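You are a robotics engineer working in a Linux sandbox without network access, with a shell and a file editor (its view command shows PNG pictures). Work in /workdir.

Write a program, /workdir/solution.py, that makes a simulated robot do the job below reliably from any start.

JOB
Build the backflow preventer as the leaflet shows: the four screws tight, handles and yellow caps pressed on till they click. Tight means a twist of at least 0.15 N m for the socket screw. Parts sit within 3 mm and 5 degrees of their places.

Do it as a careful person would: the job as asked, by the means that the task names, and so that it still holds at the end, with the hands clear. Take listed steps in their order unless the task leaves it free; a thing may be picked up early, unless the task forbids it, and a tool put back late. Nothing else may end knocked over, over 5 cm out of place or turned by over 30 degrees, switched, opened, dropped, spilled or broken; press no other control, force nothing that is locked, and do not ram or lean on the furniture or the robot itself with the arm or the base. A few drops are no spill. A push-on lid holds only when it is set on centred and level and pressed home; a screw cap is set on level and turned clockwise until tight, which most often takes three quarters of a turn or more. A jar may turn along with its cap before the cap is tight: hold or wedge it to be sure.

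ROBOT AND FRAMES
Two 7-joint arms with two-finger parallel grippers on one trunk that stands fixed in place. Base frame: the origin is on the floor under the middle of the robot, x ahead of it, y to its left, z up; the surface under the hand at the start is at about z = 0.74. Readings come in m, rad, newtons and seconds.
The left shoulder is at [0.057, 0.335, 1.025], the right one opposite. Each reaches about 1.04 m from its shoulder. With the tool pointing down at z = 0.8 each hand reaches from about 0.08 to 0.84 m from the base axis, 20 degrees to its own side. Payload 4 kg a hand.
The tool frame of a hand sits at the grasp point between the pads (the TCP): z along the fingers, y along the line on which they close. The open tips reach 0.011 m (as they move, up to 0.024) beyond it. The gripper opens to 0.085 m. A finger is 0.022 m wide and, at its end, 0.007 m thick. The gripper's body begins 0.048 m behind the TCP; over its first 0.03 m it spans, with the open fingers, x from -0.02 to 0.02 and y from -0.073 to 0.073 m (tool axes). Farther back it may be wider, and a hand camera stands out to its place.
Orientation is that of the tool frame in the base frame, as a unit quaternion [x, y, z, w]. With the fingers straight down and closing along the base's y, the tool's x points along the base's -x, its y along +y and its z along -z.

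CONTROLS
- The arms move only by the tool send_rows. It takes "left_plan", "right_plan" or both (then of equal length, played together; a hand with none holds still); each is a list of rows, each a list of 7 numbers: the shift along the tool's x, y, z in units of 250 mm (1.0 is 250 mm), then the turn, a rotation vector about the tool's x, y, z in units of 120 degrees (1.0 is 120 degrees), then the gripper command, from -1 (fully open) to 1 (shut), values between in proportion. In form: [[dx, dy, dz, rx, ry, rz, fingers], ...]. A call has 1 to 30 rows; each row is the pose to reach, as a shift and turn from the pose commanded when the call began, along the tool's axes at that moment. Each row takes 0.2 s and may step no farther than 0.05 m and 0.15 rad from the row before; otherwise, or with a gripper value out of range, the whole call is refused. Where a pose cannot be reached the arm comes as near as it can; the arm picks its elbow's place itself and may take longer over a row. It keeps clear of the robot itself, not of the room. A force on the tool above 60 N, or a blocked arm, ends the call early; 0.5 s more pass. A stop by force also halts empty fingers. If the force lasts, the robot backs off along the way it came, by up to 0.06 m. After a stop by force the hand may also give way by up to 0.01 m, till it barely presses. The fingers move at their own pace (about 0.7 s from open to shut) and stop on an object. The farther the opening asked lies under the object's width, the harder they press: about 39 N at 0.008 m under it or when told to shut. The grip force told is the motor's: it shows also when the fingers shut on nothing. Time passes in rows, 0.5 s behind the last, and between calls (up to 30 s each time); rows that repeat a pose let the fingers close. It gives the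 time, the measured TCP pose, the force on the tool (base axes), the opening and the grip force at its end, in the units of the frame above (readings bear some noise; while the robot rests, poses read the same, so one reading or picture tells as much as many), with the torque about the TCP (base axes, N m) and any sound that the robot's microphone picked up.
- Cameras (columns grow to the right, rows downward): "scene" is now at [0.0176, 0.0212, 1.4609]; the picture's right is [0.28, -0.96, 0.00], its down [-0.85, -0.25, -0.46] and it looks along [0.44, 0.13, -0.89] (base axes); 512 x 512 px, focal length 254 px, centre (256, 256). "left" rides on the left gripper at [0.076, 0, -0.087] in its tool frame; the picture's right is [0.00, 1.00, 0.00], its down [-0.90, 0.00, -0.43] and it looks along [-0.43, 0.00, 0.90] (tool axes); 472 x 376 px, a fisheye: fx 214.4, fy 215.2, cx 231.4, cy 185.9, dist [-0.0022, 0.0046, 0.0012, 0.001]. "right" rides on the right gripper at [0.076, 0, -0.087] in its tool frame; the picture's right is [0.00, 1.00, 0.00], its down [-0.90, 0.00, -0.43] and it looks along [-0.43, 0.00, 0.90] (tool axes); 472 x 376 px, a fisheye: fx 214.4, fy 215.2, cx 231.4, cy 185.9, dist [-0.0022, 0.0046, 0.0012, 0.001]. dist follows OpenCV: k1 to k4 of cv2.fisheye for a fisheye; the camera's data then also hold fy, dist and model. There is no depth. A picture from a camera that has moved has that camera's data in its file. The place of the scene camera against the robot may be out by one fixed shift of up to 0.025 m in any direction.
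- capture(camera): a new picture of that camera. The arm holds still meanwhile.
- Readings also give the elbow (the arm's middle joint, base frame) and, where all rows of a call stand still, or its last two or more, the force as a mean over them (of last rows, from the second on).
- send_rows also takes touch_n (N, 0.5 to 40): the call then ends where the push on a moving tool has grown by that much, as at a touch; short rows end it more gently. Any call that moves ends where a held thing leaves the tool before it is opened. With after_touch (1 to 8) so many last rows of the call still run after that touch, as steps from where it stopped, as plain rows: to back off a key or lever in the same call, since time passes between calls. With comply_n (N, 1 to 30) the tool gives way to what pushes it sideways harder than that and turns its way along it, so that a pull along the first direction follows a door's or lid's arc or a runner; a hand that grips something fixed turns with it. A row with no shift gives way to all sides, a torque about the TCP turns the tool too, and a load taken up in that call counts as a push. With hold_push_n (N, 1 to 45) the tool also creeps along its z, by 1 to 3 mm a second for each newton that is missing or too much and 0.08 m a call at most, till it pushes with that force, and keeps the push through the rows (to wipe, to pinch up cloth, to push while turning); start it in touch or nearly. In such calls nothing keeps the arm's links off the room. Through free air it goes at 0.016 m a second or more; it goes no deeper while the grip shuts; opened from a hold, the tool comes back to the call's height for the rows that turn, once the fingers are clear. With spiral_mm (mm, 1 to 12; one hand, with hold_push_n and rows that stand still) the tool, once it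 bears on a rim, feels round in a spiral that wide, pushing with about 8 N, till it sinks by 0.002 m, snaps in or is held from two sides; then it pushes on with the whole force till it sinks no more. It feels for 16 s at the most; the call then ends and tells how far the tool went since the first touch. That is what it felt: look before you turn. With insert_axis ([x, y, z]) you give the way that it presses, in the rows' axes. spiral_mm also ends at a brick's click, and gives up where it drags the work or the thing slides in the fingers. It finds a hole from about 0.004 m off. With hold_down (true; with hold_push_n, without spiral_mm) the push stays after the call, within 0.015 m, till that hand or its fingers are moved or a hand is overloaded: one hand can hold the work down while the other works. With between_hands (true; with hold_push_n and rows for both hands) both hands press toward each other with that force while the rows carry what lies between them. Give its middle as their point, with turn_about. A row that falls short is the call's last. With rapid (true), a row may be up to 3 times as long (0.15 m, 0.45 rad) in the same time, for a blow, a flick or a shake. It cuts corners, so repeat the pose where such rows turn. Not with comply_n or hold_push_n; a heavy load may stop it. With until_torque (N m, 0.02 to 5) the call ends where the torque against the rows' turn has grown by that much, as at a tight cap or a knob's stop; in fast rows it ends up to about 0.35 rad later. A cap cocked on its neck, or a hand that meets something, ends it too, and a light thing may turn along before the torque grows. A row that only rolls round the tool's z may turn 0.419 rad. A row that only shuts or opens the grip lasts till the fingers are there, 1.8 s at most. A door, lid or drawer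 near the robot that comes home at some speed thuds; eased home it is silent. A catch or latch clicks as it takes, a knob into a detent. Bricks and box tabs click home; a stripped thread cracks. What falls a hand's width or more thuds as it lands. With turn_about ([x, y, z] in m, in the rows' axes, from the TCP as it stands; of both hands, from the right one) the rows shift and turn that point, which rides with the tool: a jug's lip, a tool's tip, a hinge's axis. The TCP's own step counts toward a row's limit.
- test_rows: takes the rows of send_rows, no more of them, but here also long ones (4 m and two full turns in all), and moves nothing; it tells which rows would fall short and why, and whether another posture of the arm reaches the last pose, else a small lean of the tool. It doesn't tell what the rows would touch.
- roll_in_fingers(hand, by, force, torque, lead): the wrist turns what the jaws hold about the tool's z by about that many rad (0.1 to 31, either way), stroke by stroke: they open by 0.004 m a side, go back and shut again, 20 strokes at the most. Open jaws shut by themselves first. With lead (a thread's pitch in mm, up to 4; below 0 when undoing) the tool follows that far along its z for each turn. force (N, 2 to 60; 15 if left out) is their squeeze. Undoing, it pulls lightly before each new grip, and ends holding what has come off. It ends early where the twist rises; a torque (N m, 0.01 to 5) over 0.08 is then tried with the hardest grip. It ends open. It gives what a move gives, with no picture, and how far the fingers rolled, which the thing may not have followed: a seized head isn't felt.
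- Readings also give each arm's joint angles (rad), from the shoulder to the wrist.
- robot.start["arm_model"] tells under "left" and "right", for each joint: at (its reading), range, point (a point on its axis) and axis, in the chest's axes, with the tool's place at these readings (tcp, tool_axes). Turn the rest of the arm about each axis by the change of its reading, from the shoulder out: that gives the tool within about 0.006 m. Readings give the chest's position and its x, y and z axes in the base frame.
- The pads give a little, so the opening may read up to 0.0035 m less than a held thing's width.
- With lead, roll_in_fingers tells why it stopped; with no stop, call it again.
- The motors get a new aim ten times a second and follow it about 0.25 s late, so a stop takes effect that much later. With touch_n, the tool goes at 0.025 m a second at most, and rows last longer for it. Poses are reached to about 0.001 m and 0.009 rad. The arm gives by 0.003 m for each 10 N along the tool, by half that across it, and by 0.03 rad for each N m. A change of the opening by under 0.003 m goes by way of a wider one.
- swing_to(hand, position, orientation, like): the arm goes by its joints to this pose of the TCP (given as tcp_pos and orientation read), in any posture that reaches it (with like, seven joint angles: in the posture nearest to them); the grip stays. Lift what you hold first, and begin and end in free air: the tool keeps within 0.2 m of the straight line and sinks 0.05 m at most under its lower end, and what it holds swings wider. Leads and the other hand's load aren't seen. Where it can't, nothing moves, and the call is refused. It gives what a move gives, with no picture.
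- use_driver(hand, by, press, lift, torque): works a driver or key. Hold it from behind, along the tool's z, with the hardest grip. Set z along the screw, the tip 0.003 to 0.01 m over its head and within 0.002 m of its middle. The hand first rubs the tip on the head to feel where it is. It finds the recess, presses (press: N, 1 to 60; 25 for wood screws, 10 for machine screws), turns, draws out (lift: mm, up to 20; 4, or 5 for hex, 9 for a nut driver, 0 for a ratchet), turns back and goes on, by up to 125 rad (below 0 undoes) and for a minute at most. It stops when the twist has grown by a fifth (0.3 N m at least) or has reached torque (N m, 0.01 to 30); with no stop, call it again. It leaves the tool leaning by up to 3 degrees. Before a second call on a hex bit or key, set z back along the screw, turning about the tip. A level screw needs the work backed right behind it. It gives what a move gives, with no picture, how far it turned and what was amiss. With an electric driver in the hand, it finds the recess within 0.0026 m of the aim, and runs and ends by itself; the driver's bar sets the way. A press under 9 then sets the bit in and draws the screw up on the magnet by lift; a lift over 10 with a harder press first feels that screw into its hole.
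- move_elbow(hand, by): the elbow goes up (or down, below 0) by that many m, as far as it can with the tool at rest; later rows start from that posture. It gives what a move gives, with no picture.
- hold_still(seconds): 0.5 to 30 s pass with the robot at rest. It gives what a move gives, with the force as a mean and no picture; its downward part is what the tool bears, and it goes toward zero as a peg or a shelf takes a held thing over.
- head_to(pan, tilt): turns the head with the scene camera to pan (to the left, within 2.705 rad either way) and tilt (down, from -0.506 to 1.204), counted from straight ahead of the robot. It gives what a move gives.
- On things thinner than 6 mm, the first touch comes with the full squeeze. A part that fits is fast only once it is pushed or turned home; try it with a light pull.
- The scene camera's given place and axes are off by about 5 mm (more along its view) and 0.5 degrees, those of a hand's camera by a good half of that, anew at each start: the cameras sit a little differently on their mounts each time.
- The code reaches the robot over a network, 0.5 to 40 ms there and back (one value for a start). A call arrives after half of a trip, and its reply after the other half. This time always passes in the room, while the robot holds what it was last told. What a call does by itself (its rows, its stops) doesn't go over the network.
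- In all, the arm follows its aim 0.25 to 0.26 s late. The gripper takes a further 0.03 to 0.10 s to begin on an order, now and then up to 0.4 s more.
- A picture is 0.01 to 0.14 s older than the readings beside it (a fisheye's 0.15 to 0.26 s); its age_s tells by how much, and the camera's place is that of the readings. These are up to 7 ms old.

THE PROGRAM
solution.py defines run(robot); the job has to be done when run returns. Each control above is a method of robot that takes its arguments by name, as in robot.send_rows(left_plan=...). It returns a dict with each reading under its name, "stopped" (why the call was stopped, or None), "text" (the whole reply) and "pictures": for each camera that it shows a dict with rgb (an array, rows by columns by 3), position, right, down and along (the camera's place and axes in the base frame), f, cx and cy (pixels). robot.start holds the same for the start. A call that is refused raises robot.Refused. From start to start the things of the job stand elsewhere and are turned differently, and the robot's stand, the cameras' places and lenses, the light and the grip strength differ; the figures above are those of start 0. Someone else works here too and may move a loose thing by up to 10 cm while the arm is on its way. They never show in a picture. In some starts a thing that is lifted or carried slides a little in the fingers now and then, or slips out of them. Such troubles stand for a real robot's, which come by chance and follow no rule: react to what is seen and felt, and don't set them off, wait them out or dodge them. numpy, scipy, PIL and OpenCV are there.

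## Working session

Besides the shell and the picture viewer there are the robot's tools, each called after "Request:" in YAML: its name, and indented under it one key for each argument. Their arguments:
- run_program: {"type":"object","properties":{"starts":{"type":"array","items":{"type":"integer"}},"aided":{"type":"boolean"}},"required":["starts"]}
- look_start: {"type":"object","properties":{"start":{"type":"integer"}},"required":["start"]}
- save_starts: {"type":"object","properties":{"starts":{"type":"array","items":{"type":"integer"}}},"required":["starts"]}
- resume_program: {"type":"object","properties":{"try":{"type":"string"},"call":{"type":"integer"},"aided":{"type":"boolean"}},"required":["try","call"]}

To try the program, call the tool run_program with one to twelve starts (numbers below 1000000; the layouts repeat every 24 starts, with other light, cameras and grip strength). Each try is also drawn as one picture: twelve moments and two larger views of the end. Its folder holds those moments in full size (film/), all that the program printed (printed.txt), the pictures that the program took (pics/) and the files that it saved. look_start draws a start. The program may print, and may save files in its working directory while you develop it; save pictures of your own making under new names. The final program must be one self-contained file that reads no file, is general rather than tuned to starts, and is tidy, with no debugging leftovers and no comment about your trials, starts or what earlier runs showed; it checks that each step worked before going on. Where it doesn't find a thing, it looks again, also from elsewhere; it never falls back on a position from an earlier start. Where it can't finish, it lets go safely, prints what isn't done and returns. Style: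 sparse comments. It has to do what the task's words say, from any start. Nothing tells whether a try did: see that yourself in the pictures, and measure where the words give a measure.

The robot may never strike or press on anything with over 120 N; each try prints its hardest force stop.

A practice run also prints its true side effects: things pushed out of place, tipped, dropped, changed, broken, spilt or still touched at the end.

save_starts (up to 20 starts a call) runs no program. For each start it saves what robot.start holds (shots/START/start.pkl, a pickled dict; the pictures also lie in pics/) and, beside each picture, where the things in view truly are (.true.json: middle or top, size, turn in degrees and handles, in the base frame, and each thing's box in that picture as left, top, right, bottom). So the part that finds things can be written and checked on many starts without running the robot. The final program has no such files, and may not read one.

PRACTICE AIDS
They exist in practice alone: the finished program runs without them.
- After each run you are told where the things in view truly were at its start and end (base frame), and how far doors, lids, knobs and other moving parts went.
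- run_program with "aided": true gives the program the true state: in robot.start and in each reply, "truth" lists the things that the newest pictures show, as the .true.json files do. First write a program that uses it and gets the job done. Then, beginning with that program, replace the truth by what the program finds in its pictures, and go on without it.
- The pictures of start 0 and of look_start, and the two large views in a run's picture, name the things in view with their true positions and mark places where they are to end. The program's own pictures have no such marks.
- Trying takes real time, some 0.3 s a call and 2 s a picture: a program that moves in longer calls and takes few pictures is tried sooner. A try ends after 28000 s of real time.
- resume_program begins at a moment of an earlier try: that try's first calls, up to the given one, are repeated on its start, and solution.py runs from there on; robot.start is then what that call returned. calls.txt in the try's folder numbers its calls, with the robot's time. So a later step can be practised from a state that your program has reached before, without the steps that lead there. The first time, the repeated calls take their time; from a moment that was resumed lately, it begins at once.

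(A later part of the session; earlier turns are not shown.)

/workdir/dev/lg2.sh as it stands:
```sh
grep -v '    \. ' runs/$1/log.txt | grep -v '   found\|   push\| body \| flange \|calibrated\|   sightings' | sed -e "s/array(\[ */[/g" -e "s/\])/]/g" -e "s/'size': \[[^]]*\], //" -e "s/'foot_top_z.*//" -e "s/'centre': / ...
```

Request:
run_program:
  starts: [20,1,2,3,4,5,6,7,8,9,10,11]
  aided: true

```text
start 20: the program ran to its end; ended at 782 s after 354 calls; force stops 0; side effects: none; picture: runs/029_start20/film.png
truly, at the start (base frame, m): check seat middle [0.386, -0.063, 0.75], turned 75.0 degrees; check poppet middle [0.568, 0.159, 0.756], turned 100.0 degrees; check seat middle [0.346, 0.251, 0.75], turned -2.0 degrees; check poppet middle [0.444, -0.094, 0.756], turned -95.0 degrees; cover gasket middle [0.526, 0.293, 0.759], turned -89.0 degrees; domed cover middle [0.439, 0.312, 0.756], turned -98.0 degrees; socket screw middle [0.596, 0.03, 0.756], turned 107.0 degrees; socket screw middle [0.551, 0.102, 0.756], turned -81.0 degrees; socket screw middle [0.624, -0.181, 0.756], turned -28.0 degrees; socket screw middle [0.668, -0.115, 0.756], turned 163.0 degrees; wing handle middle [0.46, 0.073, 0.749], turned 63.0 degrees; wing handle middle [0.375, 0.068, 0.749], turned 69.0 degrees; test cap middle [0.643, -0.147, 0.748], turned 175.0 degrees; tee hex key middle [0.642, 0.308, 0.808], turned 8.0 degrees; gasket rest middle [0.526, 0.293, 0.749], turned -89.0 degrees; yellow drip tube middle [0.462, -0.234, 0.744]
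truly, at the end (base frame, m): check seat middle [0.644, 0.111, 0.8], turned 105.0 degrees; check poppet middle [0.544, 0.208, 0.753], turned 155.0 degrees; check seat middle [0.564, 0.114, 0.756], turned 139.0 degrees; check poppet middle [0.444, -0.094, 0.756], turned -95.0 degrees; cover gasket middle [0.526, 0.293, 0.759], turned -89.0 degrees; domed cover middle [0.439, 0.312, 0.756], turned -98.0 degrees; socket screw middle [0.596, 0.03, 0.756], turned 107.0 degrees; socket screw middle [0.548, 0.083, 0.745], turned -37.0 degrees; socket screw middle [0.624, -0.181, 0.756], turned -28.0 degrees; socket screw middle [0.668, -0.115, 0.756], turned 163.0 degrees; wing handle middle [0.645, 0.22, 0.807], turned 91.0 degrees; wing handle middle [0.645, -0.04, 0.807], turned 90.0 degrees; test cap middle [0.645, 0.0, 0.805], turned -112.0 degrees; test cap middle [0.595, 0.09, 0.805], turned -52.0 degrees; test cap middle [0.645, 0.18, 0.805], turned -127.0 degrees; green drip tube middle [0.463, -0.418, 0.744]
GAVE UP seat* the left arm fell short

start 1: the program ran to its end; ended at 1020 s after 446 calls; force stops 0; side effects: none; picture: runs/029_start1/film.png
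truly, at the start (base frame, m): check seat middle [0.407, 0.187, 0.75], turned 128.0 degrees; check poppet middle [0.428, 0.126, 0.756], turned 15.0 degrees; check seat middle [0.303, -0.075, 0.75], turned -61.0 degrees; check poppet middle [0.341, 0.207, 0.756], turned -20.0 degrees; cover gasket middle [0.432, 0.298, 0.759], turned -103.0 degrees; domed cover middle [0.307, 0.333, 0.756], turned -58.0 degrees; socket screw middle [0.38, -0.102, 0.756], turned -109.0 degrees; socket screw middle [0.312, 0.036, 0.756], turned -33.0 degrees; socket screw middle [0.38, 0.134, 0.756], turned 35.0 degrees; wing handle middle [0.314, -0.15, 0.749], turned -9.0 degrees; wing handle middle [0.409, 0.022, 0.749], turned 21.0 degrees; test cap middle [0.304, 0.135, 0.748], turned 57.0 degrees; test cap middle [0.362, -0.03, 0.748], turned -84.0 degrees; test cap middle [0.496, 0.134, 0.748], turned -154.0 degrees; tee hex key middle [0.539, 0.314, 0.808], turned 4.0 degrees; screw block middle [0.43, -0.095, 0.753], turned -90.0 degrees
truly, at the end (base frame, m): check seat middle [0.407, 0.187, 0.75], turned 128.0 degrees; check poppet middle [0.428, 0.126, 0.756], turned 15.0 degrees; check seat middle [0.303, -0.075, 0.75], turned -61.0 degrees; check poppet middle [0.341, 0.207, 0.756], turned -20.0 degrees; cover gasket middle [0.545, 0.091, 0.801], turned -90.0 degrees; domed cover middle [0.545, 0.091, 0.819], turned -90.0 degrees; socket screw middle [0.38, -0.102, 0.756], turned -109.0 degrees; socket screw middle [0.596, 0.102, 0.756], turned -89.0 degrees; socket screw middle [0.527, 0.148, 0.808], turned 6.0 degrees; socket screw middle [0.527, 0.032, 0.808], turned 26.0 degrees; wing handle middle [0.495, -0.058, 0.749], turned -74.0 degrees; wing handle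 middle [0.545, -0.04, 0.807], turned -90.0 degrees; test cap middle [0.304, 0.135, 0.748], turned 57.0 degrees; test cap middle [0.495, 0.09, 0.805], turned -36.0 degrees; test cap middle [0.496, 0.134, 0.748], turned -154.0 degrees; blue plug middle [0.462, -0.486, 0.747], turned -90.0 degrees

start 2: the program ran to its end; ended at 971 s after 350 calls; force stops 0; side effects: none; picture: runs/029_start2/film.png
truly, at the start (base frame, m): check seat middle [0.544, -0.141, 0.75], turned 0.0 degrees; check poppet middle [0.647, 0.094, 0.756], turned -47.0 degrees; check seat middle [0.7, -0.245, 0.75], turned -115.0 degrees; check poppet middle [0.682, -0.058, 0.756], turned 82.0 degrees; cover gasket middle [0.63, 0.224, 0.759], turned -101.0 degrees; domed cover middle [0.513, 0.191, 0.756], turned -106.0 degrees; socket screw middle [0.709, 0.116, 0.756], turned -25.0 degrees; socket screw middle [0.558, -0.056, 0.756], turned -142.0 degrees; wing handle middle [0.576, 0.013, 0.749], turned 4.0 degrees; wing handle middle [0.57, -0.239, 0.749], turned -133.0 degrees; test cap middle [0.499, -0.285, 0.748], turned -8.0 degrees; test cap middle [0.498, -0.201, 0.748], turned -79.0 degrees; test cap middle [0.706, 0.012, 0.748], turned 85.0 degrees; yellow drip tube middle [0.563, -0.334, 0.744]; red drip tube middle [0.563, -0.426, 0.744]; screw block middle [0.63, -0.195, 0.753], turned -90.0 degrees
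truly, at the end (base frame, m): check seat middle [0.745, 0.011, 0.8], turned 44.0 degrees; check poppet middle [0.647, 0.094, 0.756], turned -47.0 degrees; check seat middle [0.745, -0.03, 0.8], turned 140.0 degrees; check poppet middle [0.7, -0.018, 0.753], turned 177.0 degrees; cover gasket middle [0.63, 0.224, 0.759], turned -101.0 degrees; domed cover middle [0.513, 0.191, 0.756], turned -106.0 degrees; socket screw middle [0.709, 0.116, 0.756], turned -25.0 degrees; socket screw middle [0.694, -0.127, 0.756], turned 87.0 degrees; socket screw middle [0.486, 0.049, 0.756], turned -41.0 degrees; socket screw middle [0.558, -0.056, 0.756], turned -142.0 degrees; wing handle middle [0.576, 0.013, 0.749], turned 4.0 degrees; wing handle middle [0.57, -0.239, 0.749], turned -133.0 degrees; test cap middle [0.499, -0.285, 0.748], turned -8.0 degrees; test cap middle [0.695, -0.01, 0.805], turned -143.0 degrees; test cap middle [0.684, 0.034, 0.748], turned 84.0 degrees; green drip tube middle [0.563, -0.518, 0.744]
GAVE UP poppet* no hand can take a poppet to its place

start 3: the program ran to its end; ended at 1067 s after 400 calls; force stops 0; side effects: none; picture: runs/029_start3/film.png
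truly, at the start (base frame, m): check seat middle [0.39, 0.177, 0.75], turned 179.0 degrees; check poppet middle [0.339, -0.148, 0.756], turned -7.0 degrees; check seat middle [0.458, 0.013, 0.75], turned -120.0 degrees; check poppet middle [0.46, 0.183, 0.756], turned 125.0 degrees; cover gasket middle [0.475, 0.292, 0.759], turned -89.0 degrees; domed cover middle [0.366, 0.298, 0.756], turned 122.0 degrees; socket screw middle [0.354, 0.108, 0.756], turned 29.0 degrees; socket screw middle [0.403, -0.02, 0.756], turned -110.0 degrees; socket screw middle [0.4, 0.033, 0.756], turned -69.0 degrees; socket screw middle [0.422, -0.175, 0.756], turned -83.0 degrees; wing handle middle [0.646, 0.145, 0.749], turned 91.0 degrees; wing handle middle [0.455, 0.086, 0.749], turned 70.0 degrees; test cap middle [0.516, 0.072, 0.748], turned -93.0 degrees; test cap middle [0.538, -0.114, 0.748], turned -131.0 degrees; test cap middle [0.336, 0.013, 0.748], turned -13.0 degrees; screw block middle [0.48, -0.095, 0.753], turned -90.0 degrees
truly, at the end (base frame, m): check seat middle [0.39, 0.177, 0.75], turned 179.0 degrees; check poppet middle [0.339, -0.148, 0.756], turned -7.0 degrees; check seat middle [0.458, 0.013, 0.75], turned -120.0 degrees; check poppet middle [0.46, 0.183, 0.756], turned 125.0 degrees; cover gasket middle [0.595, 0.091, 0.801], turned -90.0 degrees; domed cover middle [0.595, 0.09, 0.819], turned 90.0 degrees; socket screw middle [0.354, 0.108, 0.756], turned 29.0 degrees; socket screw middle [0.497, -0.013, 0.745], turned 103.0 degrees; socket screw middle [0.577, 0.032, 0.808], turned -47.0 degrees; socket screw middle [0.422, -0.175, 0.756], turned -83.0 degrees; wing handle middle [0.646, 0.145, 0.749], turned 91.0 degrees; wing handle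 middle [0.455, 0.086, 0.749], turned 70.0 degrees; test cap middle [0.537, -0.004, 0.748], turned -110.0 degrees; test cap middle [0.538, -0.114, 0.748], turned -131.0 degrees; test cap middle [0.318, 0.082, 0.748], turned 111.0 degrees; blue plug middle [0.512, -0.486, 0.747], turned -90.0 degrees
GAVE UP screw something is in the hand's way
GAVE UP cap* no hand can take a cap to its place

start 4: the program ran to its end; ended at 1160 s after 434 calls; force stops 0; side effects: none; picture: runs/029_start4/film.png
truly, at the start (base frame, m): check seat middle [0.342, -0.029, 0.75], turned -24.0 degrees; check poppet middle [0.508, 0.199, 0.756], turned 39.0 degrees; check seat middle [0.6, 0.126, 0.75], turned 166.0 degrees; check poppet middle [0.447, 0.117, 0.756], turned 11.0 degrees; cover gasket middle [0.45, 0.315, 0.759], turned -123.0 degrees; domed cover middle [0.327, 0.296, 0.756], turned -78.0 degrees; socket screw middle [0.325, 0.109, 0.756], turned 121.0 degrees; socket screw middle [0.352, 0.05, 0.756], turned 137.0 degrees; socket screw middle [0.492, 0.147, 0.756], turned -120.0 degrees; socket screw middle [0.29, -0.12, 0.756], turned 20.0 degrees; wing handle middle [0.282, 0.033, 0.749], turned 115.0 degrees; wing handle middle [0.388, 0.108, 0.749], turned 40.0 degrees; test cap middle [0.399, -0.193, 0.748], turned 173.0 degrees; test cap middle [0.488, -0.019, 0.748], turned -92.0 degrees; test cap middle [0.329, 0.157, 0.748], turned 87.0 degrees; tee hex key middle [0.598, 0.36, 0.808], turned -5.0 degrees
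truly, at the end (base frame, m): check seat middle [0.469, 0.09, 0.75], turned 64.0 degrees; check poppet middle [0.508, 0.199, 0.756], turned 39.0 degrees; check seat middle [0.545, 0.069, 0.8], turned 135.0 degrees; check poppet middle [0.414, 0.153, 0.752], turned 54.0 degrees; cover gasket middle [0.546, 0.09, 0.801], turned 90.0 degrees; domed cover middle [0.327, 0.296, 0.756], turned -78.0 degrees; socket screw middle [0.325, 0.109, 0.756], turned 121.0 degrees; socket screw middle [0.352, 0.05, 0.756], turned 137.0 degrees; socket screw middle [0.27, -0.004, 0.745], turned -122.0 degrees; wing handle middle [0.48, -0.035, 0.749], turned 137.0 degrees; wing handle middle [0.388, 0.108, 0.749], turned 40.0 degrees; test cap middle [0.399, -0.193, 0.748], turned 173.0 degrees; test cap middle [0.496, -0.014, 0.748], turned -70.0 degrees; test cap middle [0.329, 0.157, 0.748], turned 87.0 degrees; blue plug middle [0.462, -0.486, 0.747], turned -90.0 degrees; green plug middle [0.461, -0.442, 0.747], turned -90.0 degrees
GAVE UP coverS the right arm fell short
GAVE UP handle* something is in the hand's way
GAVE UP screw* the screw slipped out of the fingers

start 5: the program ran to its end; ended at 996 s after 424 calls; force stops 0; side effects: none; picture: runs/029_start5/film.png
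truly, at the start (base frame, m): check seat middle [0.557, 0.019, 0.75], turned -122.0 degrees; check poppet middle [0.378, -0.202, 0.756], turned -107.0 degrees; check seat middle [0.411, -0.273, 0.75], turned 1.0 degrees; check poppet middle [0.535, -0.262, 0.756], turned 81.0 degrees; cover gasket middle [0.47, 0.14, 0.759], turned -90.0 degrees; domed cover middle [0.348, 0.163, 0.756], turned -58.0 degrees; socket screw middle [0.47, -0.078, 0.756], turned 100.0 degrees; socket screw middle [0.363, -0.256, 0.756], turned -44.0 degrees; socket screw middle [0.608, -0.274, 0.756], turned 48.0 degrees; socket screw middle [0.434, -0.041, 0.756], turned 52.0 degrees; wing handle middle [0.414, -0.098, 0.749], turned -1.0 degrees; wing handle middle [0.539, -0.096, 0.749], turned -152.0 degrees; test cap middle [0.502, 0.008, 0.748], turned 32.0 degrees; test cap middle [0.316, -0.238, 0.748], turned -15.0 degrees; tee hex key middle [0.563, 0.165, 0.808], turned 8.0 degrees; key block middle [0.563, 0.165, 0.761], turned 8.0 degrees
truly, at the end (base frame, m): check seat middle [0.557, 0.019, 0.75], turned -122.0 degrees; check poppet middle [0.377, -0.203, 0.756], turned -107.0 degrees; check seat middle [0.411, -0.273, 0.75], turned 1.0 degrees; check poppet middle [0.535, -0.262, 0.756], turned 81.0 degrees; cover gasket middle [0.595, -0.059, 0.801], turned -90.0 degrees; domed cover middle [0.595, -0.059, 0.819], turned -90.0 degrees; socket screw middle [0.47, -0.078, 0.756], turned 100.0 degrees; socket screw middle [0.363, -0.256, 0.756], turned -44.0 degrees; socket screw middle [0.577, -0.118, 0.808], turned 69.0 degrees; wing handle middle [0.419, -0.202, 0.749], turned -87.0 degrees; wing handle middle [0.595, 0.07, 0.807], turned -90.0 degrees; test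 cap middle [0.632, -0.116, 0.748], turned 111.0 degrees; test cap middle [0.545, -0.06, 0.805], turned -80.0 degrees; test cap middle [0.316, -0.238, 0.748], turned -15.0 degrees; green drip tube middle [0.413, -0.568, 0.744]; green plug middle [0.512, -0.592, 0.747], turned -90.0 degrees

start 6: the program ran to its end; ended at 963 s after 453 calls; force stops 0; side effects: none; picture: runs/029_start6/film.png
truly, at the start (base frame, m): check seat middle [0.433, 0.282, 0.75], turned -66.0 degrees; check poppet middle [0.252, -0.025, 0.756], turned -99.0 degrees; check seat middle [0.24, 0.068, 0.75], turned 149.0 degrees; check poppet middle [0.263, -0.079, 0.756], turned 126.0 degrees; cover gasket middle [0.36, 0.295, 0.759], turned -89.0 degrees; domed cover middle [0.277, 0.281, 0.756], turned -85.0 degrees; socket screw middle [0.328, -0.235, 0.756], turned 2.0 degrees; socket screw middle [0.427, 0.065, 0.756], turned -142.0 degrees; socket screw middle [0.318, 0.072, 0.756], turned 98.0 degrees; socket screw middle [0.317, -0.148, 0.756], turned -126.0 degrees; wing handle middle [0.403, 0.136, 0.749], turned -174.0 degrees; wing handle middle [0.437, 0.0, 0.749], turned 90.0 degrees; test cap middle [0.47, -0.188, 0.748], turned 160.0 degrees; test cap middle [0.374, 0.031, 0.748], turned -122.0 degrees; test cap middle [0.298, 0.019, 0.748], turned -176.0 degrees; backflow leaflet middle [0.649, 0.044, 0.873], turned -92.0 degrees
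truly, at the end (base frame, m): check seat middle [0.433, 0.282, 0.75], turned -66.0 degrees; check poppet middle [0.252, -0.025, 0.756], turned -99.0 degrees; check seat middle [0.24, 0.068, 0.75], turned 149.0 degrees; check poppet middle [0.263, -0.079, 0.756], turned 126.0 degrees; cover gasket middle [0.473, 0.232, 0.77], turned -98.0 degrees; domed cover middle [0.277, 0.281, 0.756], turned -85.0 degrees; socket screw middle [0.328, -0.235, 0.756], turned 2.0 degrees; socket screw middle [0.427, 0.065, 0.756], turned -142.0 degrees; socket screw middle [0.513, 0.148, 0.816], turned 122.0 degrees; wing handle middle [0.403, 0.136, 0.749], turned -174.0 degrees; wing handle middle [0.437, 0.0, 0.749], turned 90.0 degrees; test cap middle [0.47, -0.188, 0.748], turned 160.0 degrees; test cap middle [0.374, 0.031, 0.748], turned -122.0 degrees; test cap middle [0.298, 0.019, 0.748], turned -176.0 degrees; blue plug middle [0.412, -0.486, 0.747], turned -90.0 degrees; green plug middle [0.412, -0.442, 0.747], turned -90.0 degrees
GAVE UP gasket* a gasket was not found
GAVE UP coverS the right arm fell short
GAVE UP screw* the screw does not go in

start 7: the program ran to its end; ended at 710 s after 297 calls; force stops 0; side effects: none; picture: runs/029_start7/film.png
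truly, at the start (base frame, m): check seat middle [0.392, 0.001, 0.75], turned -31.0 degrees; check poppet middle [0.392, 0.064, 0.756], turned -88.0 degrees; check seat middle [0.49, 0.081, 0.75], turned -53.0 degrees; check poppet middle [0.323, 0.006, 0.756], turned -64.0 degrees; cover gasket middle [0.458, 0.268, 0.759], turned -90.0 degrees; domed cover middle [0.362, 0.344, 0.756], turned -74.0 degrees; socket screw middle [0.527, 0.186, 0.756], turned 68.0 degrees; socket screw middle [0.495, 0.161, 0.756], turned 83.0 degrees; socket screw middle [0.549, 0.077, 0.756], turned -45.0 degrees; socket screw middle [0.615, -0.098, 0.756], turned -129.0 degrees; wing handle middle [0.322, 0.073, 0.749], turned -76.0 degrees; wing handle middle [0.422, -0.08, 0.749], turned 101.0 degrees; test cap middle [0.324, -0.07, 0.748], turned -58.0 degrees; test cap middle [0.535, 0.262, 0.748], turned 69.0 degrees; test cap middle [0.33, -0.199, 0.748], turned -88.0 degrees; yellow plug middle [0.511, -0.208, 0.747], turned -90.0 degrees
truly, at the end (base frame, m): check seat middle [0.392, 0.001, 0.75], turned -31.0 degrees; check poppet middle [0.392, 0.064, 0.756], turned -88.0 degrees; check seat middle [0.49, 0.081, 0.75], turned -53.0 degrees; check poppet middle [0.323, 0.006, 0.756], turned -64.0 degrees; cover gasket middle [0.595, 0.14, 0.801], turned -90.0 degrees; domed cover middle [0.362, 0.345, 0.756], turned -74.0 degrees; socket screw middle [0.577, 0.082, 0.816], turned 53.0 degrees; socket screw middle [0.613, 0.082, 0.816], turned 68.0 degrees; socket screw middle [0.548, 0.077, 0.756], turned -43.0 degrees; socket screw middle [0.615, -0.098, 0.756], turned -129.0 degrees; wing handle middle [0.322, 0.073, 0.749], turned -76.0 degrees; wing handle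 middle [0.422, -0.08, 0.749], turned 101.0 degrees; test cap middle [0.434, 0.037, 0.748], turned -31.0 degrees; test cap middle [0.545, 0.14, 0.805], turned 60.0 degrees; test cap middle [0.33, -0.199, 0.748], turned -88.0 degrees; tee hex key middle [0.561, 0.412, 0.808], turned -3.0 degrees
GAVE UP coverU the right arm fell short

start 8: the program ran to its end; ended at 1103 s after 421 calls; force stops 0; side effects: none; picture: runs/029_start8/film.png
truly, at the start (base frame, m): check seat middle [0.406, 0.021, 0.75], turned -15.0 degrees; check poppet middle [0.311, -0.101, 0.756], turned 120.0 degrees; check seat middle [0.313, -0.024, 0.75], turned -109.0 degrees; check poppet middle [0.491, -0.044, 0.756], turned -147.0 degrees; cover gasket middle [0.411, 0.241, 0.759], turned -86.0 degrees; domed cover middle [0.308, 0.207, 0.756], turned -108.0 degrees; socket screw middle [0.497, 0.128, 0.756], turned 108.0 degrees; socket screw middle [0.413, 0.139, 0.756], turned 45.0 degrees; socket screw middle [0.36, 0.067, 0.756], turned 56.0 degrees; socket screw middle [0.484, -0.098, 0.756], turned 132.0 degrees; wing handle middle [0.478, 0.184, 0.749], turned -98.0 degrees; wing handle middle [0.537, -0.228, 0.749], turned 112.0 degrees; test cap middle [0.46, 0.045, 0.748], turned 80.0 degrees; test cap middle [0.341, -0.185, 0.748], turned 31.0 degrees; test cap middle [0.5, 0.018, 0.748], turned -58.0 degrees; screw block middle [0.43, -0.145, 0.753], turned -90.0 degrees
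truly, at the end (base frame, m): check seat middle [0.406, 0.021, 0.75], turned -15.0 degrees; check poppet middle [0.311, -0.101, 0.756], turned 120.0 degrees; check seat middle [0.313, -0.024, 0.75], turned -109.0 degrees; check poppet middle [0.491, -0.044, 0.756], turned -147.0 degrees; cover gasket middle [0.545, 0.041, 0.801], turned -90.0 degrees; domed cover middle [0.545, 0.04, 0.819], turned -90.0 degrees; socket screw middle [0.316, 0.174, 0.745], turned -120.0 degrees; socket screw middle [0.413, 0.139, 0.756], turned 45.0 degrees; socket screw middle [0.36, 0.067, 0.756], turned 56.0 degrees; socket screw middle [0.484, -0.098, 0.756], turned 132.0 degrees; wing handle middle [0.478, 0.184, 0.749], turned -98.0 degrees; wing handle middle [0.537, -0.228, 0.749], turned 112.0 degrees; test cap middle [0.46, 0.045, 0.748], turned 80.0 degrees; test cap middle [0.449, -0.026, 0.748], turned 102.0 degrees; test cap middle [0.545, -0.05, 0.805], turned -97.0 degrees; blue plug middle [0.462, -0.536, 0.747], turned -90.0 degrees
GAVE UP screw* the right arm fell short

start 9: the program ran to its end; ended at 1021 s after 415 calls; force stops 0; side effects: none; picture: runs/029_start9/film.png
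truly, at the start (base frame, m): check seat middle [0.562, 0.032, 0.75], turned 158.0 degrees; check poppet middle [0.427, -0.074, 0.756], turned 167.0 degrees; check seat middle [0.363, -0.195, 0.75], turned -128.0 degrees; check poppet middle [0.643, -0.015, 0.756], turned 46.0 degrees; cover gasket middle [0.471, 0.141, 0.759], turned -91.0 degrees; domed cover middle [0.375, 0.156, 0.756], turned -100.0 degrees; socket screw middle [0.481, -0.06, 0.756], turned 149.0 degrees; socket screw middle [0.404, 0.004, 0.756], turned 151.0 degrees; socket screw middle [0.486, 0.044, 0.756], turned -95.0 degrees; socket screw middle [0.438, 0.045, 0.756], turned -75.0 degrees; wing handle middle [0.354, -0.292, 0.749], turned -178.0 degrees; wing handle middle [0.425, -0.285, 0.749], turned 84.0 degrees; test cap middle [0.374, -0.05, 0.748], turned -159.0 degrees; test cap middle [0.559, -0.075, 0.748], turned 64.0 degrees; test cap middle [0.46, 0.002, 0.748], turned -64.0 degrees; tee hex key middle [0.589, 0.174, 0.808], turned -17.0 degrees
truly, at the end (base frame, m): check seat middle [0.596, -0.038, 0.8], turned -135.0 degrees; check poppet middle [0.596, -0.038, 0.814], turned -49.0 degrees; check seat middle [0.595, -0.081, 0.8], turned -112.0 degrees; check poppet middle [0.643, -0.015, 0.756], turned 46.0 degrees; cover gasket middle [0.471, 0.141, 0.759], turned -91.0 degrees; domed cover middle [0.375, 0.156, 0.756], turned -100.0 degrees; socket screw middle [0.481, -0.06, 0.756], turned 149.0 degrees; socket screw middle [0.385, 0.008, 0.745], turned 106.0 degrees; socket screw middle [0.486, 0.044, 0.756], turned -95.0 degrees; socket screw middle [0.438, 0.045, 0.756], turned -75.0 degrees; wing handle middle [0.595, 0.07, 0.807], turned 90.0 degrees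; wing handle middle [0.425, -0.285, 0.749], turned 84.0 degrees; test cap middle [0.374, -0.05, 0.748], turned -159.0 degrees; test cap middle [0.477, -0.106, 0.748], turned 53.0 degrees; test cap middle [0.47, 0.024, 0.748], turned -136.0 degrees; green drip tube middle [0.413, -0.568, 0.744]

start 10: the program ran to its end; ended at 681 s after 280 calls; force stops 0; side effects: none; picture: runs/029_start10/film.png
truly, at the start (base frame, m): check seat middle [0.509, -0.18, 0.75], turned -149.0 degrees; check poppet middle [0.4, -0.001, 0.756], turned -160.0 degrees; check seat middle [0.312, -0.039, 0.75], turned -72.0 degrees; check poppet middle [0.281, -0.151, 0.756], turned 146.0 degrees; cover gasket middle [0.365, 0.172, 0.759], turned -84.0 degrees; domed cover middle [0.255, 0.242, 0.756], turned -90.0 degrees; socket screw middle [0.249, 0.006, 0.756], turned -56.0 degrees; socket screw middle [0.266, -0.036, 0.756], turned 32.0 degrees; socket screw middle [0.315, -0.108, 0.756], turned -60.0 degrees; socket screw middle [0.56, -0.231, 0.756], turned 177.0 degrees; wing handle middle [0.465, 0.128, 0.749], turned -73.0 degrees; wing handle middle [0.452, -0.058, 0.749], turned 176.0 degrees; test cap middle [0.327, 0.014, 0.748], turned -119.0 degrees; test cap middle [0.234, 0.112, 0.748], turned -94.0 degrees; test cap middle [0.271, 0.061, 0.748], turned -112.0 degrees; tee hex key middle [0.484, 0.261, 0.808], turned 20.0 degrees
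truly, at the end (base frame, m): check seat middle [0.509, -0.18, 0.75], turned -149.0 degrees; check poppet middle [0.4, -0.001, 0.756], turned -160.0 degrees; check seat middle [0.312, -0.039, 0.75], turned -72.0 degrees; check poppet middle [0.281, -0.151, 0.756], turned 146.0 degrees; cover gasket middle [0.495, 0.041, 0.801], turned -90.0 degrees; domed cover middle [0.261, 0.093, 0.756], turned -109.0 degrees; socket screw middle [0.249, 0.006, 0.756], turned -56.0 degrees; socket screw middle [0.266, -0.036, 0.756], turned 32.0 degrees; socket screw middle [0.315, -0.108, 0.756], turned -60.0 degrees; socket screw middle [0.56, -0.231, 0.756], turned 177.0 degrees; wing handle middle [0.437, 0.147, 0.749], turned -73.0 degrees; wing handle middle [0.452, -0.058, 0.749], turned 176.0 degrees; test cap middle [0.327, 0.014, 0.748], turned -119.0 degrees; test cap middle [0.233, 0.112, 0.748], turned -94.0 degrees; test cap middle [0.291, 0.088, 0.748], turned -128.0 degrees; screw block middle [0.38, -0.145, 0.753], turned -90.0 degrees
GAVE UP coverU the right arm fell short
GAVE UP screw* the right arm fell short
GAVE UP handle* the right arm fell short

start 11: the program ran to its end; ended at 830 s after 342 calls; force stops 0; side effects: none; picture: runs/029_start11/film.png
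truly, at the start (base frame, m): check seat middle [0.447, 0.153, 0.75], turned 171.0 degrees; check poppet middle [0.65, 0.245, 0.756], turned -117.0 degrees; check seat middle [0.446, -0.06, 0.75], turned -87.0 degrees; check poppet middle [0.606, 0.065, 0.756], turned 36.0 degrees; cover gasket middle [0.575, 0.369, 0.759], turned -93.0 degrees; domed cover middle [0.467, 0.335, 0.756], turned -107.0 degrees; socket screw middle [0.643, 0.197, 0.756], turned -17.0 degrees; socket screw middle [0.556, 0.065, 0.756], turned 95.0 degrees; socket screw middle [0.627, -0.033, 0.756], turned -163.0 degrees; socket screw middle [0.686, -0.12, 0.756], turned 109.0 degrees; wing handle middle [0.523, 0.145, 0.749], turned -95.0 degrees; wing handle middle [0.504, -0.183, 0.749], turned 173.0 degrees; test cap middle [0.453, 0.033, 0.748], turned -136.0 degrees; test cap middle [0.453, 0.1, 0.748], turned 64.0 degrees; test cap middle [0.519, 0.073, 0.748], turned 169.0 degrees; yellow drip tube middle [0.512, -0.184, 0.744]
truly, at the end (base frame, m): check seat middle [0.447, 0.153, 0.75], turned 171.0 degrees; check poppet middle [0.642, 0.241, 0.756], turned -107.0 degrees; check seat middle [0.446, -0.06, 0.75], turned -87.0 degrees; check poppet middle [0.606, 0.065, 0.756], turned 36.0 degrees; cover gasket middle [0.695, 0.139, 0.801], turned 90.0 degrees; domed cover middle [0.694, 0.14, 0.819], turned 90.0 degrees; socket screw middle [0.677, 0.198, 0.816], turned -62.0 degrees; socket screw middle [0.451, 0.246, 0.756], turned -150.0 degrees; socket screw middle [0.627, -0.033, 0.756], turned -163.0 degrees; socket screw middle [0.686, -0.12, 0.756], turned 109.0 degrees; wing handle middle [0.555, 0.23, 0.749], turned -90.0 degrees; wing handle middle [0.504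, -0.183, 0.749], turned 173.0 degrees; test cap middle [0.453, 0.033, 0.748], turned -136.0 degrees; test cap middle [0.453, 0.1, 0.748], turned 64.0 degrees; test cap middle [0.481, 0.107, 0.748], turned 118.0 degrees; gasket rest middle [0.576, 0.37, 0.749], turned -93.0 degrees
GAVE UP handle* the left arm fell short
GAVE UP cap* the left arm fell short
```

```bash
cd /workdir; for s in 1 5 3; do echo == $s; bash dev/lg2.sh 029_start$s 170 | grep -v 'twist\|close look\|inspect\|^ flat\|^ prop\|later'; done
```

```text
== 1
 90.9 ITEM gasket None
 90.9 PLAN gasket right cost 7.7 tilt 0.15 w 56+14 [-112.74 208.23 -42. ] -> [0. 0. 0.] tilt 0.15 @411
 150.0 DONE gasket
 150.0 ITEM cover None
 150.0 PLAN cover right cost 2.2 tilt 0.00 w 56+14 [-237.51 243.63 -60. ] -> [0. 0. 3.] tilt 0.00 @450
 180.9 DONE cover
 180.9 ITEM screw None
 180.9 PLAN screw right cost 0.1 tilt 0.00 w 13+14 [-164.92 43.42 -60. ] -> [-18. -58. -1.] tilt 0.00 @504
 216.2 DONE screw
 216.2 ITEM screw None
 216.2 PLAN screw right cost 0.3 tilt 0.00 w 13+14 [-232.81 -54.45 -60. ] -> [-18. 58. -1.] tilt 0.00 @554
 249.0 DONE screw
 249.0 ITEM K15/0/0.02
 249.0 HEAD right tilt 0.00 [526.85 32.41 848.5 ] @582
 370.8 snug (34.0, 0.808)
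 370.8 HEAD right tilt 0.00 [526.78 148.41 848.5 ] @688
 497.5 snug (16.0, 0.808)
 497.5 KEY left cost 0.0 tilt 0.02 @791
 512.9 bar [-0.34 0.91 -0.21] [538.86 313.37 750. ]
 521.6 TRUE HELD [-17.54 -0.07 107.24] [ 0.02 0. -1. ] 15.6
 521.6 BELIEF [ -0.39 -0.07 107.57] [ 0. 0. -1.]
 532.2 key missed -7.9 [-0.1 0.5 -1. ]
 542.0 key seen 0.62 [-14.4 -1.2 -1.15] [-14.54 -0.64 -1.05]
 559.9 key -0.2 -2.3 [0.75 0.14] [-0.2 0.1 -0.8] True 0.82 0.01
 561.2 key tight (26.0, 0.808)
 576.7 key 0.7 0.6 [-0.89 0.39] [ 0.2 -0.2 2.4] False 1.30 0.0
 587.7 key -4.1 -3.9 [-0.01 -0.09] [-0.3 1.2 0.6] True 0.30 0.03
 589.0 key tight (6.0, 0.808)
 589.0 BELIEF [-26.15 -0.07 107.14] [ 0.06 0. -1. ]
 633.0 key seen 0.54 [ 4.8 -1.2 2.29] [ 5.32 -1.28 2.29]
 664.5 DONE K15/0/0.02
 664.5 ITEM cap* 8
 664.5 PLAN cap left cost 0.3 tilt 0.00 w 16+14 [-182.9 -119.89 -60. ] -> [-50. 0. -3.] tilt 0.00 @1012
 684.4 DROPPED cap [361.33 -30.64 855.6 ]
 685.1 TROUBLE dropped @1028
 705.8 SIGHTING cap 0.64 [362.01 -28.96 747.8 ] [0. 0. 1.] @1365
 780.4 EXAMINED cap 4 ([361.97, -28.72, 747.8 ], [0., 0., 1.]) TRUE {[0.362, -0.029, 0.748], 'yaw': -84.0, 'tilt': 0, 
 780.4 SIGHTING cap 0.24 [534.68 234.18 842.39] [-0.14 0.08 0.99] @1527
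 780.4 SIGHTING cap 0.18 [432.78 252.56 747.39] [-0.21 -0.98 0. ] @1527
 780.4 PLAN cap left cost 0.3 tilt 0.00 w 16+14 [-182.92 -119.03 -60. ] -> [-50. 0. -3.] tilt 0.00 @1539
 840.1 DONE cap*
 840.1 ITEM handle* 19
 840.1 PLAN handle left cost 2.8 tilt 0.30 w 18+14 [-230.47 -240.62 -60. ] -> [ 0. -130. -3.] tilt 0.30 @1581
 860.6 DROPPED handle [545.65 -37.67 839.81]
 861.4 TROUBLE dropped @1604
 881.9 SIGHTING handle 0.71 [494.21 -57.78 749.15] [0. 0. 1.] @1885
 949.3 EXAMINED handle 4 ([494.54, -58.26, 749.15], [0., 0., 1.]) TRUE {[0.495, -0.058, 0.749], 'yaw': -74.0, 'tilt': 0, 
 949.3 PLAN handle left cost 3.9 tilt 0.00 w 18+14 [-135.64 -68.12 -60. ] -> [ 0. -130. -3.] tilt 0.00 @2088
1014.3 DONE handle*
== 5
 90.7 ITEM gasket None
 90.7 PLAN gasket left cost 10.9 tilt 0.15 w 56+7 [-124.73 200.17 -42. ] -> [0. 0. 0.] tilt 0.15 @413
 152.6 DONE gasket
 152.6 ITEM cover None
 152.6 PLAN cover right cost 2.2 tilt 0.00 w 56+14 [-246.32 223.25 -60. ] -> [0. 0. 3.] tilt 0.00 @453
 192.3 DONE cover
 192.3 ITEM screw None
 192.3 PLAN screw right cost 0.2 tilt 0.00 w 13+14 [-160.68 19.01 -60. ] -> [-18. -58. -1.] tilt 0.00 @508
 225.3 DONE screw
 225.3 ITEM screw None
 225.3 PLAN screw right cost 0.3 tilt 0.00 w 13+14 [ 13.05 -214.59 -60. ] -> [18. 58. -1.] tilt 0.00 @558
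 261.7 DONE screw
 261.7 ITEM K-4/2/-0.055
 261.7 HEAD right tilt 0.00 [ 576.88 -117.55 848.5 ] @588
 380.2 snug (77.0, 0.808)
 380.2 HEAD right tilt 0.00 [612.77 -1.52 848.5 ] @691
 500.7 snug (147.0, 0.808)
 500.7 KEY left cost 0.7 tilt 0.09 @801
 515.0 bar [ 0.32 0.59 -0.23] [564.03 164.64 750. ]
 524.8 TRUE HELD [ -6.06 -0.3 105.3 ] [ 0.09 0. -1. ] 15.2
 524.8 BELIEF [-15.83 -0.3 106.8 ] [ 0.15 0. -0.99]
 535.7 key missed -7.9 [1.5 0.5 0.2]
 546.8 key seen 0.77 [ 2.4 -2.4 3.44] [ 2.7 -2.55 3.28]
 566.6 key -0.4 -3.4 [0.8 0.48] [-0.6 -0.5 -1.4] True 0.92 -0.01
 568.0 key tight (69.0, 0.808)
 582.9 key -0.6 -2.8 [ 0.29 -0.13] [-0.1 1.2 -0.6] True 0.89 0.0
 584.3 key tight (141.0, 0.808)
 584.3 BELIEF [-16.19 -0.3 105.62] [ 0.13 0. -0.99]
 630.8 key seen 0.70 [ 6. -1.2 2.29] [ 5.41 -0.94 2.5 ]
 654.7 DONE K-4/2/-0.055
 654.7 ITEM handle* 8
 654.7 PLAN handle left cost 0.6 tilt 0.00 w 18+14 [-180.76 -38.18 -60. ] -> [ 0. 130. -3.] tilt 0.00 @991
 670.9 DROPPED handle [414.2 -98.04 845.8 ]
 671.6 TROUBLE dropped @1007
 697.4 SIGHTING handle 0.65 [ 418.74 -201.99 749.15] [0. 0. 1.] @1281
 759.5 EXAMINED handle 4 ([418.7 , -202.33, 749.15], [0., 0., 1.]) TRUE {[0.419, -0.202, 0.749], 'yaw': -87.0, 'tilt': 0, 
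 759.5 PLAN handle right cost 2.9 tilt 0.15 w 18+14 [-56.55 -36.59 -60. ] -> [ 0. 130. -3.] tilt 0.15 @1485
 827.1 DONE handle*
 827.1 ITEM cap* 14
 827.1 PLAN cap right cost 0.2 tilt 0.00 w 16+14 [-92.17 68.47 -60. ] -> [-50. 0. -3.] tilt 0.00 @1531
 848.2 DROPPED cap [545.68 -61. 819.9 ]
 848.9 TROUBLE dropped @1554
 869.9 SIGHTING cap 0.73 [ 444.23 -147.21 747.8 ] [0. 0. 1.] @1886
 935.2 EXAMINED cap 4 ([443.98, -147.46, 747.8 ], [0., 0., 1.]) TRUE {[0.444, -0.147, 0.748], 'yaw': 38.0, 'tilt': 0, 
 935.2 SIGHTING cap 0.31 [471.89 109.09 747.39] [-0.06 -1. 0. ] @2016
 935.2 SIGHTING cap 0.29 [475.73 95.61 747.39] [ 0.01 -1. 0. ] @2016
 935.2 PLAN cap right cost 0.9 tilt 0.00 w 16+14 [-150.92 -87.78 -60. ] -> [-50. 0. -3.] tilt 0.00 @2029
 991.3 DONE cap*
== 3
 92.3 ITEM gasket None
 92.3 PLAN gasket left cost 8.1 tilt 0.00 w 56+14 [-119.96 201.84 -42. ] -> [0. 0. 0.] tilt 0.00 @422
 157.5 DONE gasket
 157.5 ITEM cover None
 157.5 PLAN cover right cost 2.3 tilt 0.00 w 56+14 [-228.48 208.01 -60. ] -> [0. 0. 3.] tilt 0.00 @462
 196.7 DONE cover
 196.7 ITEM screw None
 196.7 PLAN screw right cost 0.1 tilt 0.00 w 13+14 [-194.57 -57.4 -60. ] -> [-18. -58. -1.] tilt 0.00 @521
 230.2 DONE screw
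 230.2 ITEM screw None
 230.2 PLAN screw right cost 0.3 tilt 0.00 w 13+14 [-191.48 -109.49 -60. ] -> [ 18. -58. -1.] tilt 0.00 @571
 251.9 TROUBLE the screw slipped out of the fingers @588
 277.3 SIGHTING screw 0.31 [497.39 -12.55 744.9 ] [-0.98 -0.17 0.12] @884
 340.0 EXAMINED screw 4 ([496.8 , -12.67, 744.9 ], [-0.97, -0.19, 0.12]) TRUE {[0.497, -0.013, 0.745], 'yaw': 103.0, 'tilt': 83, 
 340.0 SIGHTING screw 0.18 [604.38 17.85 850.98] [ 0.15 0.43 -0.89] @998
 340.0 SIGHTING screw 0.16 [480.16 279.71 744.9 ] [-0.02 0.99 0.12] @998
 340.0 PLAN screw left cost 35.8 tilt 0.08 w 8+14 [-82.1 -99.52 -57.09] -> [-191.81 -30.81 -57.09] tilt 0.08 @1320
 399.6 TROUBLE something is in the hand's way @1351
 420.0 SIGHTING screw 0.33 [497.31 -12.62 744.9 ] [-0.98 -0.17 0.12] @1681
 485.7 EXAMINED screw 4 ([496.85, -12.91, 744.9 ], [-0.98, -0.17, 0.12]) TRUE {[0.497, -0.013, 0.745], 'yaw': 103.0, 'tilt': 83, 
 485.7 SIGHTING screw 0.19 [573.58 148.09 801.93] [0.12 0.01 0.99] @1858
 485.7 SIGHTING screw 0.15 [477.73 294.59 744.9 ] [0.99 0.04 0.12] @1858
 485.7 PLAN screw left cost 36.9 tilt 0.08 w 8+14 [ -81.99 -100.09 -57.09] -> [-236.81 -120.81 -57.09] tilt 0.08 @2114
 555.2 TROUBLE something is in the hand's way @2148
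 559.2 GAVE UP screw something is in the hand's way
 559.2 ITEM K0/0/0
 559.2 HEAD left tilt 0.00 [577.01 31.93 848.5 ] @2151
 673.7 snug (-38.0, 0.808)
 673.7 KEY left cost 0.1 tilt 0.00 @2294
 680.6 bar [0.3 0.13 0.12] [611.26 342.3 750. ]
 688.6 TRUE HELD [ 0. 0.03 108.1 ] [ 0. -0. -1.] 15.7
 688.6 BELIEF [ 0. 0.03 108.1 ] [ 0. -0. -1.]
 704.2 key -0.9 -2.8 [ 0.25 -0.07] [-1. 0.1 0.2] True 1.09 0.02
 705.5 key tight (-47.0, 0.808)
 705.5 BELIEF [ -9.32 0.03 109.01] [ 0.04 -0. -1. ]
 752.9 key seen 0.68 [ 4.8 -1.2 2.29] [ 5.42 -0.52 1.9 ]
 780.6 DONE K0/0/0
 780.6 ITEM cap* 12
 780.6 PLAN cap left cost 0.5 tilt 0.00 w 16+14 [-78.75 -18.49 -60. ] -> [-50. 0. -3.] tilt 0.00 @2433
 797.4 gap 0.1
 800.6 TROUBLE the fingers missed the cap @2446
 820.2 SIGHTING cap 0.84 [537.13 -4.23 747.8 ] [0. 0. 1.] @2568
 891.5 EXAMINED cap 4 ([536.95, -4.36, 747.8 ], [0., 0., 1.]) TRUE {[0.537, -0.004, 0.748], 'yaw': -110.0, 'tilt': 0, 
 891.5 SIGHTING cap 0.20 [474.06 247.59 747.39] [ 0.22 -0.97 0. ] @2643
 891.5 SIGHTING cap 0.16 [464.71 263.75 747.8 ] [0. 0. 1.] @2643
 891.5 PLAN cap left cost 0.4 tilt 0.00 w 16+14 [-258.46 -76.59 -60. ] -> [-50. 0. -3.] tilt 0.00 @2646
 933.5 DROPPED cap [476.23 64.46 846.8 ]
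 934.2 TROUBLE dropped @2667
 954.5 SIGHTING cap 0.59 [318.62 82.45 747.8 ] [ 0. -0. -1.] @2746
1028.2 EXAMINED cap 4 ([318.12, 81.46, 747.8 ], [0., 0., -1.]) TRUE {[0.318, 0.082, 0.748], 'yaw': 111.0, 'tilt': 180, 
1028.2 SIGHTING cap 0.28 [477. 261.77 747.39] [ 0.07 -1. 0. ] @2821
1028.2 SIGHTING cap 0.20 [471.74 249.15 747.39] [ 0.03 -1. 0. ] @2821
1028.2 TROUBLE no hand can take a cap to its place @2834
1063.5 GAVE UP cap* no hand can take a cap to its place
```

```bash
cd /workdir && for s in 20 4 6 7 8 10 11; do echo == $s; grep -n 'TROUBLE.*fell short' -B5 runs/029_start$s/log.txt | head -7 | sed -e 's/ gap.*grip [0-9.]*//' -e 's/T \[[^]]*\]//' -e 's/  */ /g' | cut -c1-300; done
```

```text
== 20
467- 731.9 #339 PLAN seat left cost 12.3 tilt 0.82 w 31+14 [-74.79 31.09 -44.8 ] -> [-200. -90. -60.] tilt 0.75 @2088
468- 754.4 #340 . send_rows l 4 [545.4 109.5 915.5] F [-0.3, -0.1, 0.3] q [ 0.44 0.59 0.32 1.58 -0.62 1.01 -1.46] 
469- 758.9 #341 . send_rows l 19 [529.6 77.9 915.6] F [-0.3, 0.3, -0.4] q [ 1.59 1.56 2.04 1.93 -1.44 1.28 -3.06] left hand out of reach, approached as far as the arm can: row 15 (row 15: joint 7 at its end (1 is at the shoulder); short by 0.001 m and 0.052 rad)
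470- 759.8 #342 . send_rows l 4 [530.2 77.5 914.8] F [0.9, 0.7, -0.6] q [ 1.54 1.65 2.14 1.93 -1.5 1.42 -3.06] left hand out of reach, approached as far as the arm can: row 1 (row 1: joint 7 at its end (1 is at the shoulder); short by 0.003 m and 0.14 rad)
471- 760.5 #343 . send_rows l 4 [530.1 77.5 914.9] F [0.1, -0.3, -0.4] q [ 1.54 1.65 2.14 1.93 -1.5 1.42 -3.06] left hand out of reach, approached as far as the arm can: row 1 (row 1: joint 7 at its end (1 is at the shoulder); short by 0.004 m and 0.14 rad)
472: 760.5 #343 TROUBLE the left arm fell short @2098
--
== 4
208- 332.6 #146 . send_rows r 20 [316.9 101.1 913.8] F [0.3, 0.1, 0.3] q [ 1.59 0.53 0.3 1.83 0.68 0.75 -1.81] 
209- 334.3 #147 . send_rows r 5 [290.1 287.7 916.1] F [0.1, 0.5, 1.1] q [ 1.62 0.83 0.16 1.32 0.82 0.95 -1.81] 
210- 337.7 #148 . send_rows r 12 {'touch_n': 7} [291.7 289.3 866.9] F [-0.8, 0.5, 0.2] q [ 1.45 0.92 -0.18 1.34 1.13 1.04 -2.03] right hand out of reach, approached as far as the arm can: row 5 (row 5: the arm would meet the other arm; short by 0.007 m and 0.0 rad)
211- 338.4 #149 . send_rows r 4 {'touch_n': 7} [291.8 289.3 867.1] F [0.1, 0.1, 0.5] q [ 1.45 0.92 -0.18 1.34 1.13 1.04 -2.02] right hand out of reach, approached as far as the arm can: row 1 (row 1: the arm would meet the other arm; short by 0.03 m and 0.0 rad)
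212- 339.2 #150 . send_rows r 4 {'touch_n': 7} [291.8 289.4 867.2] F [0.1, 0.1, 0.7] q [ 1.45 0.92 -0.18 1.34 1.13 1.04 -2.02] right hand out of reach, approached as far as the arm can: row 1 (row 1: the arm would meet the other arm; short by 0.03 m and 0.0 rad)
213: 339.2 #150 TROUBLE the right arm fell short @964
== 6
264- 494.8 #182 . send_rows r 20 [284.7 55.8 916.7] F [-0.3, -0.5, -0.9] q [ 1.62 0.45 0.4 1.87 0.36 0.8 -1.62] 
265- 496.5 #183 . send_rows r 6 [247.2 279.2 910.9] F [0.5, 1.2, 0.9] q [ 1.63 0.84 0.18 1.2 0.52 1.08 -1.67] 
266- 497.2 #184 . send_rows r 11 {'touch_n': 7} [243.7 278. 906.1] F [-0.4, 0.3, 0.0] q [ 1.64 0.84 0.18 1.21 0.52 1.07 -1.68] right hand out of reach, approached as far as the arm can: row 1 (row 1: the arm would meet the other arm; short by 0.005 m and 0.0 rad)
267- 498.0 #185 . send_rows r 5 {'touch_n': 7} [243.7 278.2 904.4] F [-0.7, 0.1, 0.5] q [ 1.64 0.84 0.18 1.22 0.52 1.07 -1.68] right hand out of reach, approached as far as the arm can: row 1 (row 1: the arm would meet the other arm; short by 0.03 m and 0.0 rad)
268- 498.7 #186 . send_rows r 5 {'touch_n': 7} [243.7 278.2 904.7] F [-0.3, -0.1, 0.8] q [ 1.64 0.84 0.18 1.22 0.52 1.07 -1.68] right hand out of reach, approached as far as the arm can: row 1 (row 1: the arm would meet the other arm; short by 0.032 m and 0.0 rad)
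269: 498.7 #186 TROUBLE the right arm fell short @1650
== 7
114- 181.9 #86 . send_rows r 7 [371.2 313.2 804.6] F [0.6, 0.4, -0.8] q [ 0.78 1.01 -0.28 1.24 -0.45 0.59 1.3 ] 
115- 183.9 #87 . send_rows r 7 [370.1 312.6 916.1] F [-0.7, 0.5, -1.6] q [ 0.82 0.85 -0.21 1.17 -0.44 0.8 1.18] 
116- 186.8 #88 . send_rows r 17 [336.2 231.8 964.5] F [-0.2, -0.2, -1.0] q [1.34 1.09 0.19 0.4 0.26 1.87 1.15] right hand out of reach, approached as far as the arm can: row 12 (row 12: the arm would meet the other arm; short by 0.006 m and 0.07 rad)
117- 187.6 #89 . send_rows r 5 [336.2 231.9 964.5] F [0.5, 0.3, -1.2] q [1.34 1.09 0.19 0.4 0.26 1.87 1.15] right hand out of reach, approached as far as the arm can: row 1 (row 1: the arm would meet the other arm; short by 0.011 m and 0.14 rad)
118- 188.3 #90 . send_rows r 5 [336.2 231.9 964.5] F [0.4, -0.1, -1.0] q [1.34 1.09 0.19 0.4 0.26 1.87 1.15] right hand out of reach, approached as far as the arm can: row 1 (row 1: the arm would meet the other arm; short by 0.011 m and 0.14 rad)
119: 188.3 #90 TROUBLE the right arm fell short @490
== 8
584-1063.1 #407 PLAN screw right cost 9.7 tilt 0.86 w 13+14 [-215.37 125.52 -57.09] -> [-230. 135. -60.] tilt 0.59 @2931
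585-1083.3 #408 . send_rows r 7 [288.3 180.4 914.1] F [0.0, 0.5, -0.6] q [ 1.18 0.64 -0.23 1.48 0.56 1.01 1.56] 
586-1085.1 #409 . send_rows r 7 [269.1 200.3 915. ] F [-0.3, 0.0, -0.2] q [1.54 0.89 0.02 1.15 0.67 1.43 1.01] right hand out of reach, approached as far as the arm can: row 6 (row 6: the arm would meet the other arm; short by 0.005 m and 0.105 rad)
587-1085.8 #410 . send_rows r 2 [269.4 200.3 915.2] F [-0.1, 0.5, 0.3] q [1.54 0.89 0.02 1.15 0.67 1.42 1.01] right hand out of reach, approached as far as the arm can: row 1 (row 1: the arm would meet the other arm; short by 0.005 m and 0.105 rad)
588-1086.5 #411 . send_rows r 2 [269.4 200.3 915.2] F [-0.2, 0.1, 0.5] q [1.54 0.89 0.02 1.15 0.67 1.42 1.01] right hand out of reach, approached as far as the arm can: row 1 (row 1: the arm would meet the other arm; short by 0.005 m and 0.122 rad)
589:1086.5 #411 TROUBLE the right arm fell short @2938
--
== 10
295- 603.2 #218 . send_rows r 8 [180.4 177. 803.6] F [0.3, 0.6, -0.9] q [ 1.59 1.09 -0.42 1.55 1.29 1.48 0.46] 
296- 605.1 #219 . send_rows r 7 [179.5 175.5 926.4] F [-1.0, 0.5, -1.3] q [ 1.55 0.86 -0.49 1.54 1.21 1.59 0.65] 
297- 606.5 #220 . send_rows r 20 [187.1 176.3 939.8] F [0.6, -0.7, -0.2] q [ 1.46 0.88 -0.5 1.26 0.99 1.69 0.72] right hand out of reach, approached as far as the arm can: row 4 (row 4: the arm would meet the other arm; short by 0.006 m and 0.157 rad)
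298- 607.2 #221 . send_rows r 30 [187. 176.3 939.9] F [-0.1, -0.4, -0.7] q [ 1.46 0.88 -0.5 1.26 0.99 1.69 0.72] right hand out of reach, approached as far as the arm can: row 1 (row 1: the arm would meet the other arm; short by 0.003 m and 0.14 rad)
299- 611.0 #222 . send_rows r 25 [238.8 172.1 965.6] F [-0.5, -0.5, -0.9] q [ 1.04 1.09 -0.99 0.67 0.8 2.05 3.06] right hand out of reach, approached as far as the arm can: row 16 (row 16: joint 6, 7 at its end (1 is at the shoulder); short by 0.002 m and 0.07 rad)
300: 611.0 #222 TROUBLE the right arm fell short @2202
--
== 11
440- 795.5 #313 . capture left
441- 797.6 #314 . send_rows l 7 [562.8 217.2 914.8] F [-0.3, -0.5, -0.1] q [ 0.29 0.82 -0.09 1.1 -2.91 -1.53 -2.64] 
442- 799.3 #315 . send_rows l 11 [565.9 227.7 915. ] F [-0.8, -0.6, 0.0] q [ 0.19 0.87 -0.08 1. -3.06 -1.62 -3.06] left hand out of reach, approached as far as the arm can: row 5 (row 5: joint 5, 7 at its end (1 is at the shoulder); short by 0.001 m and 0.07 rad)
443- 800.0 #316 . send_rows l 6 [565.8 228.6 915.2] F [0.1, -0.4, -0.3] q [ 0.18 0.87 -0.07 1. -3.06 -1.62 -3.06] left hand out of reach, approached as far as the arm can: row 1 (row 1: joint 5, 7 at its end (1 is at the shoulder); short by 0.001 m and 0.14 rad)
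444- 800.8 #317 . send_rows l 6 [566.5 230. 915.3] F [0.5, 1.1, 0.2] q [ 0.18 0.87 -0.07 0.99 -3.06 -1.63 -3.06] left hand out of reach, approached as far as the arm can: row 1 (row 1: joint 5, 7 at its end (1 is at the shoulder); short by 0.001 m and 0.14 rad)
445: 800.8 #317 TROUBLE the left arm fell short @2383
446- 801.8 #318 . hold_still r 0 {'seconds': 0.5} [ 401.1 -580.7 1002.2] F [0.5, -1.0, -0.3] q [-0.31 0.33 0.43 1.64 -0.14 1.22 0.15] 
```

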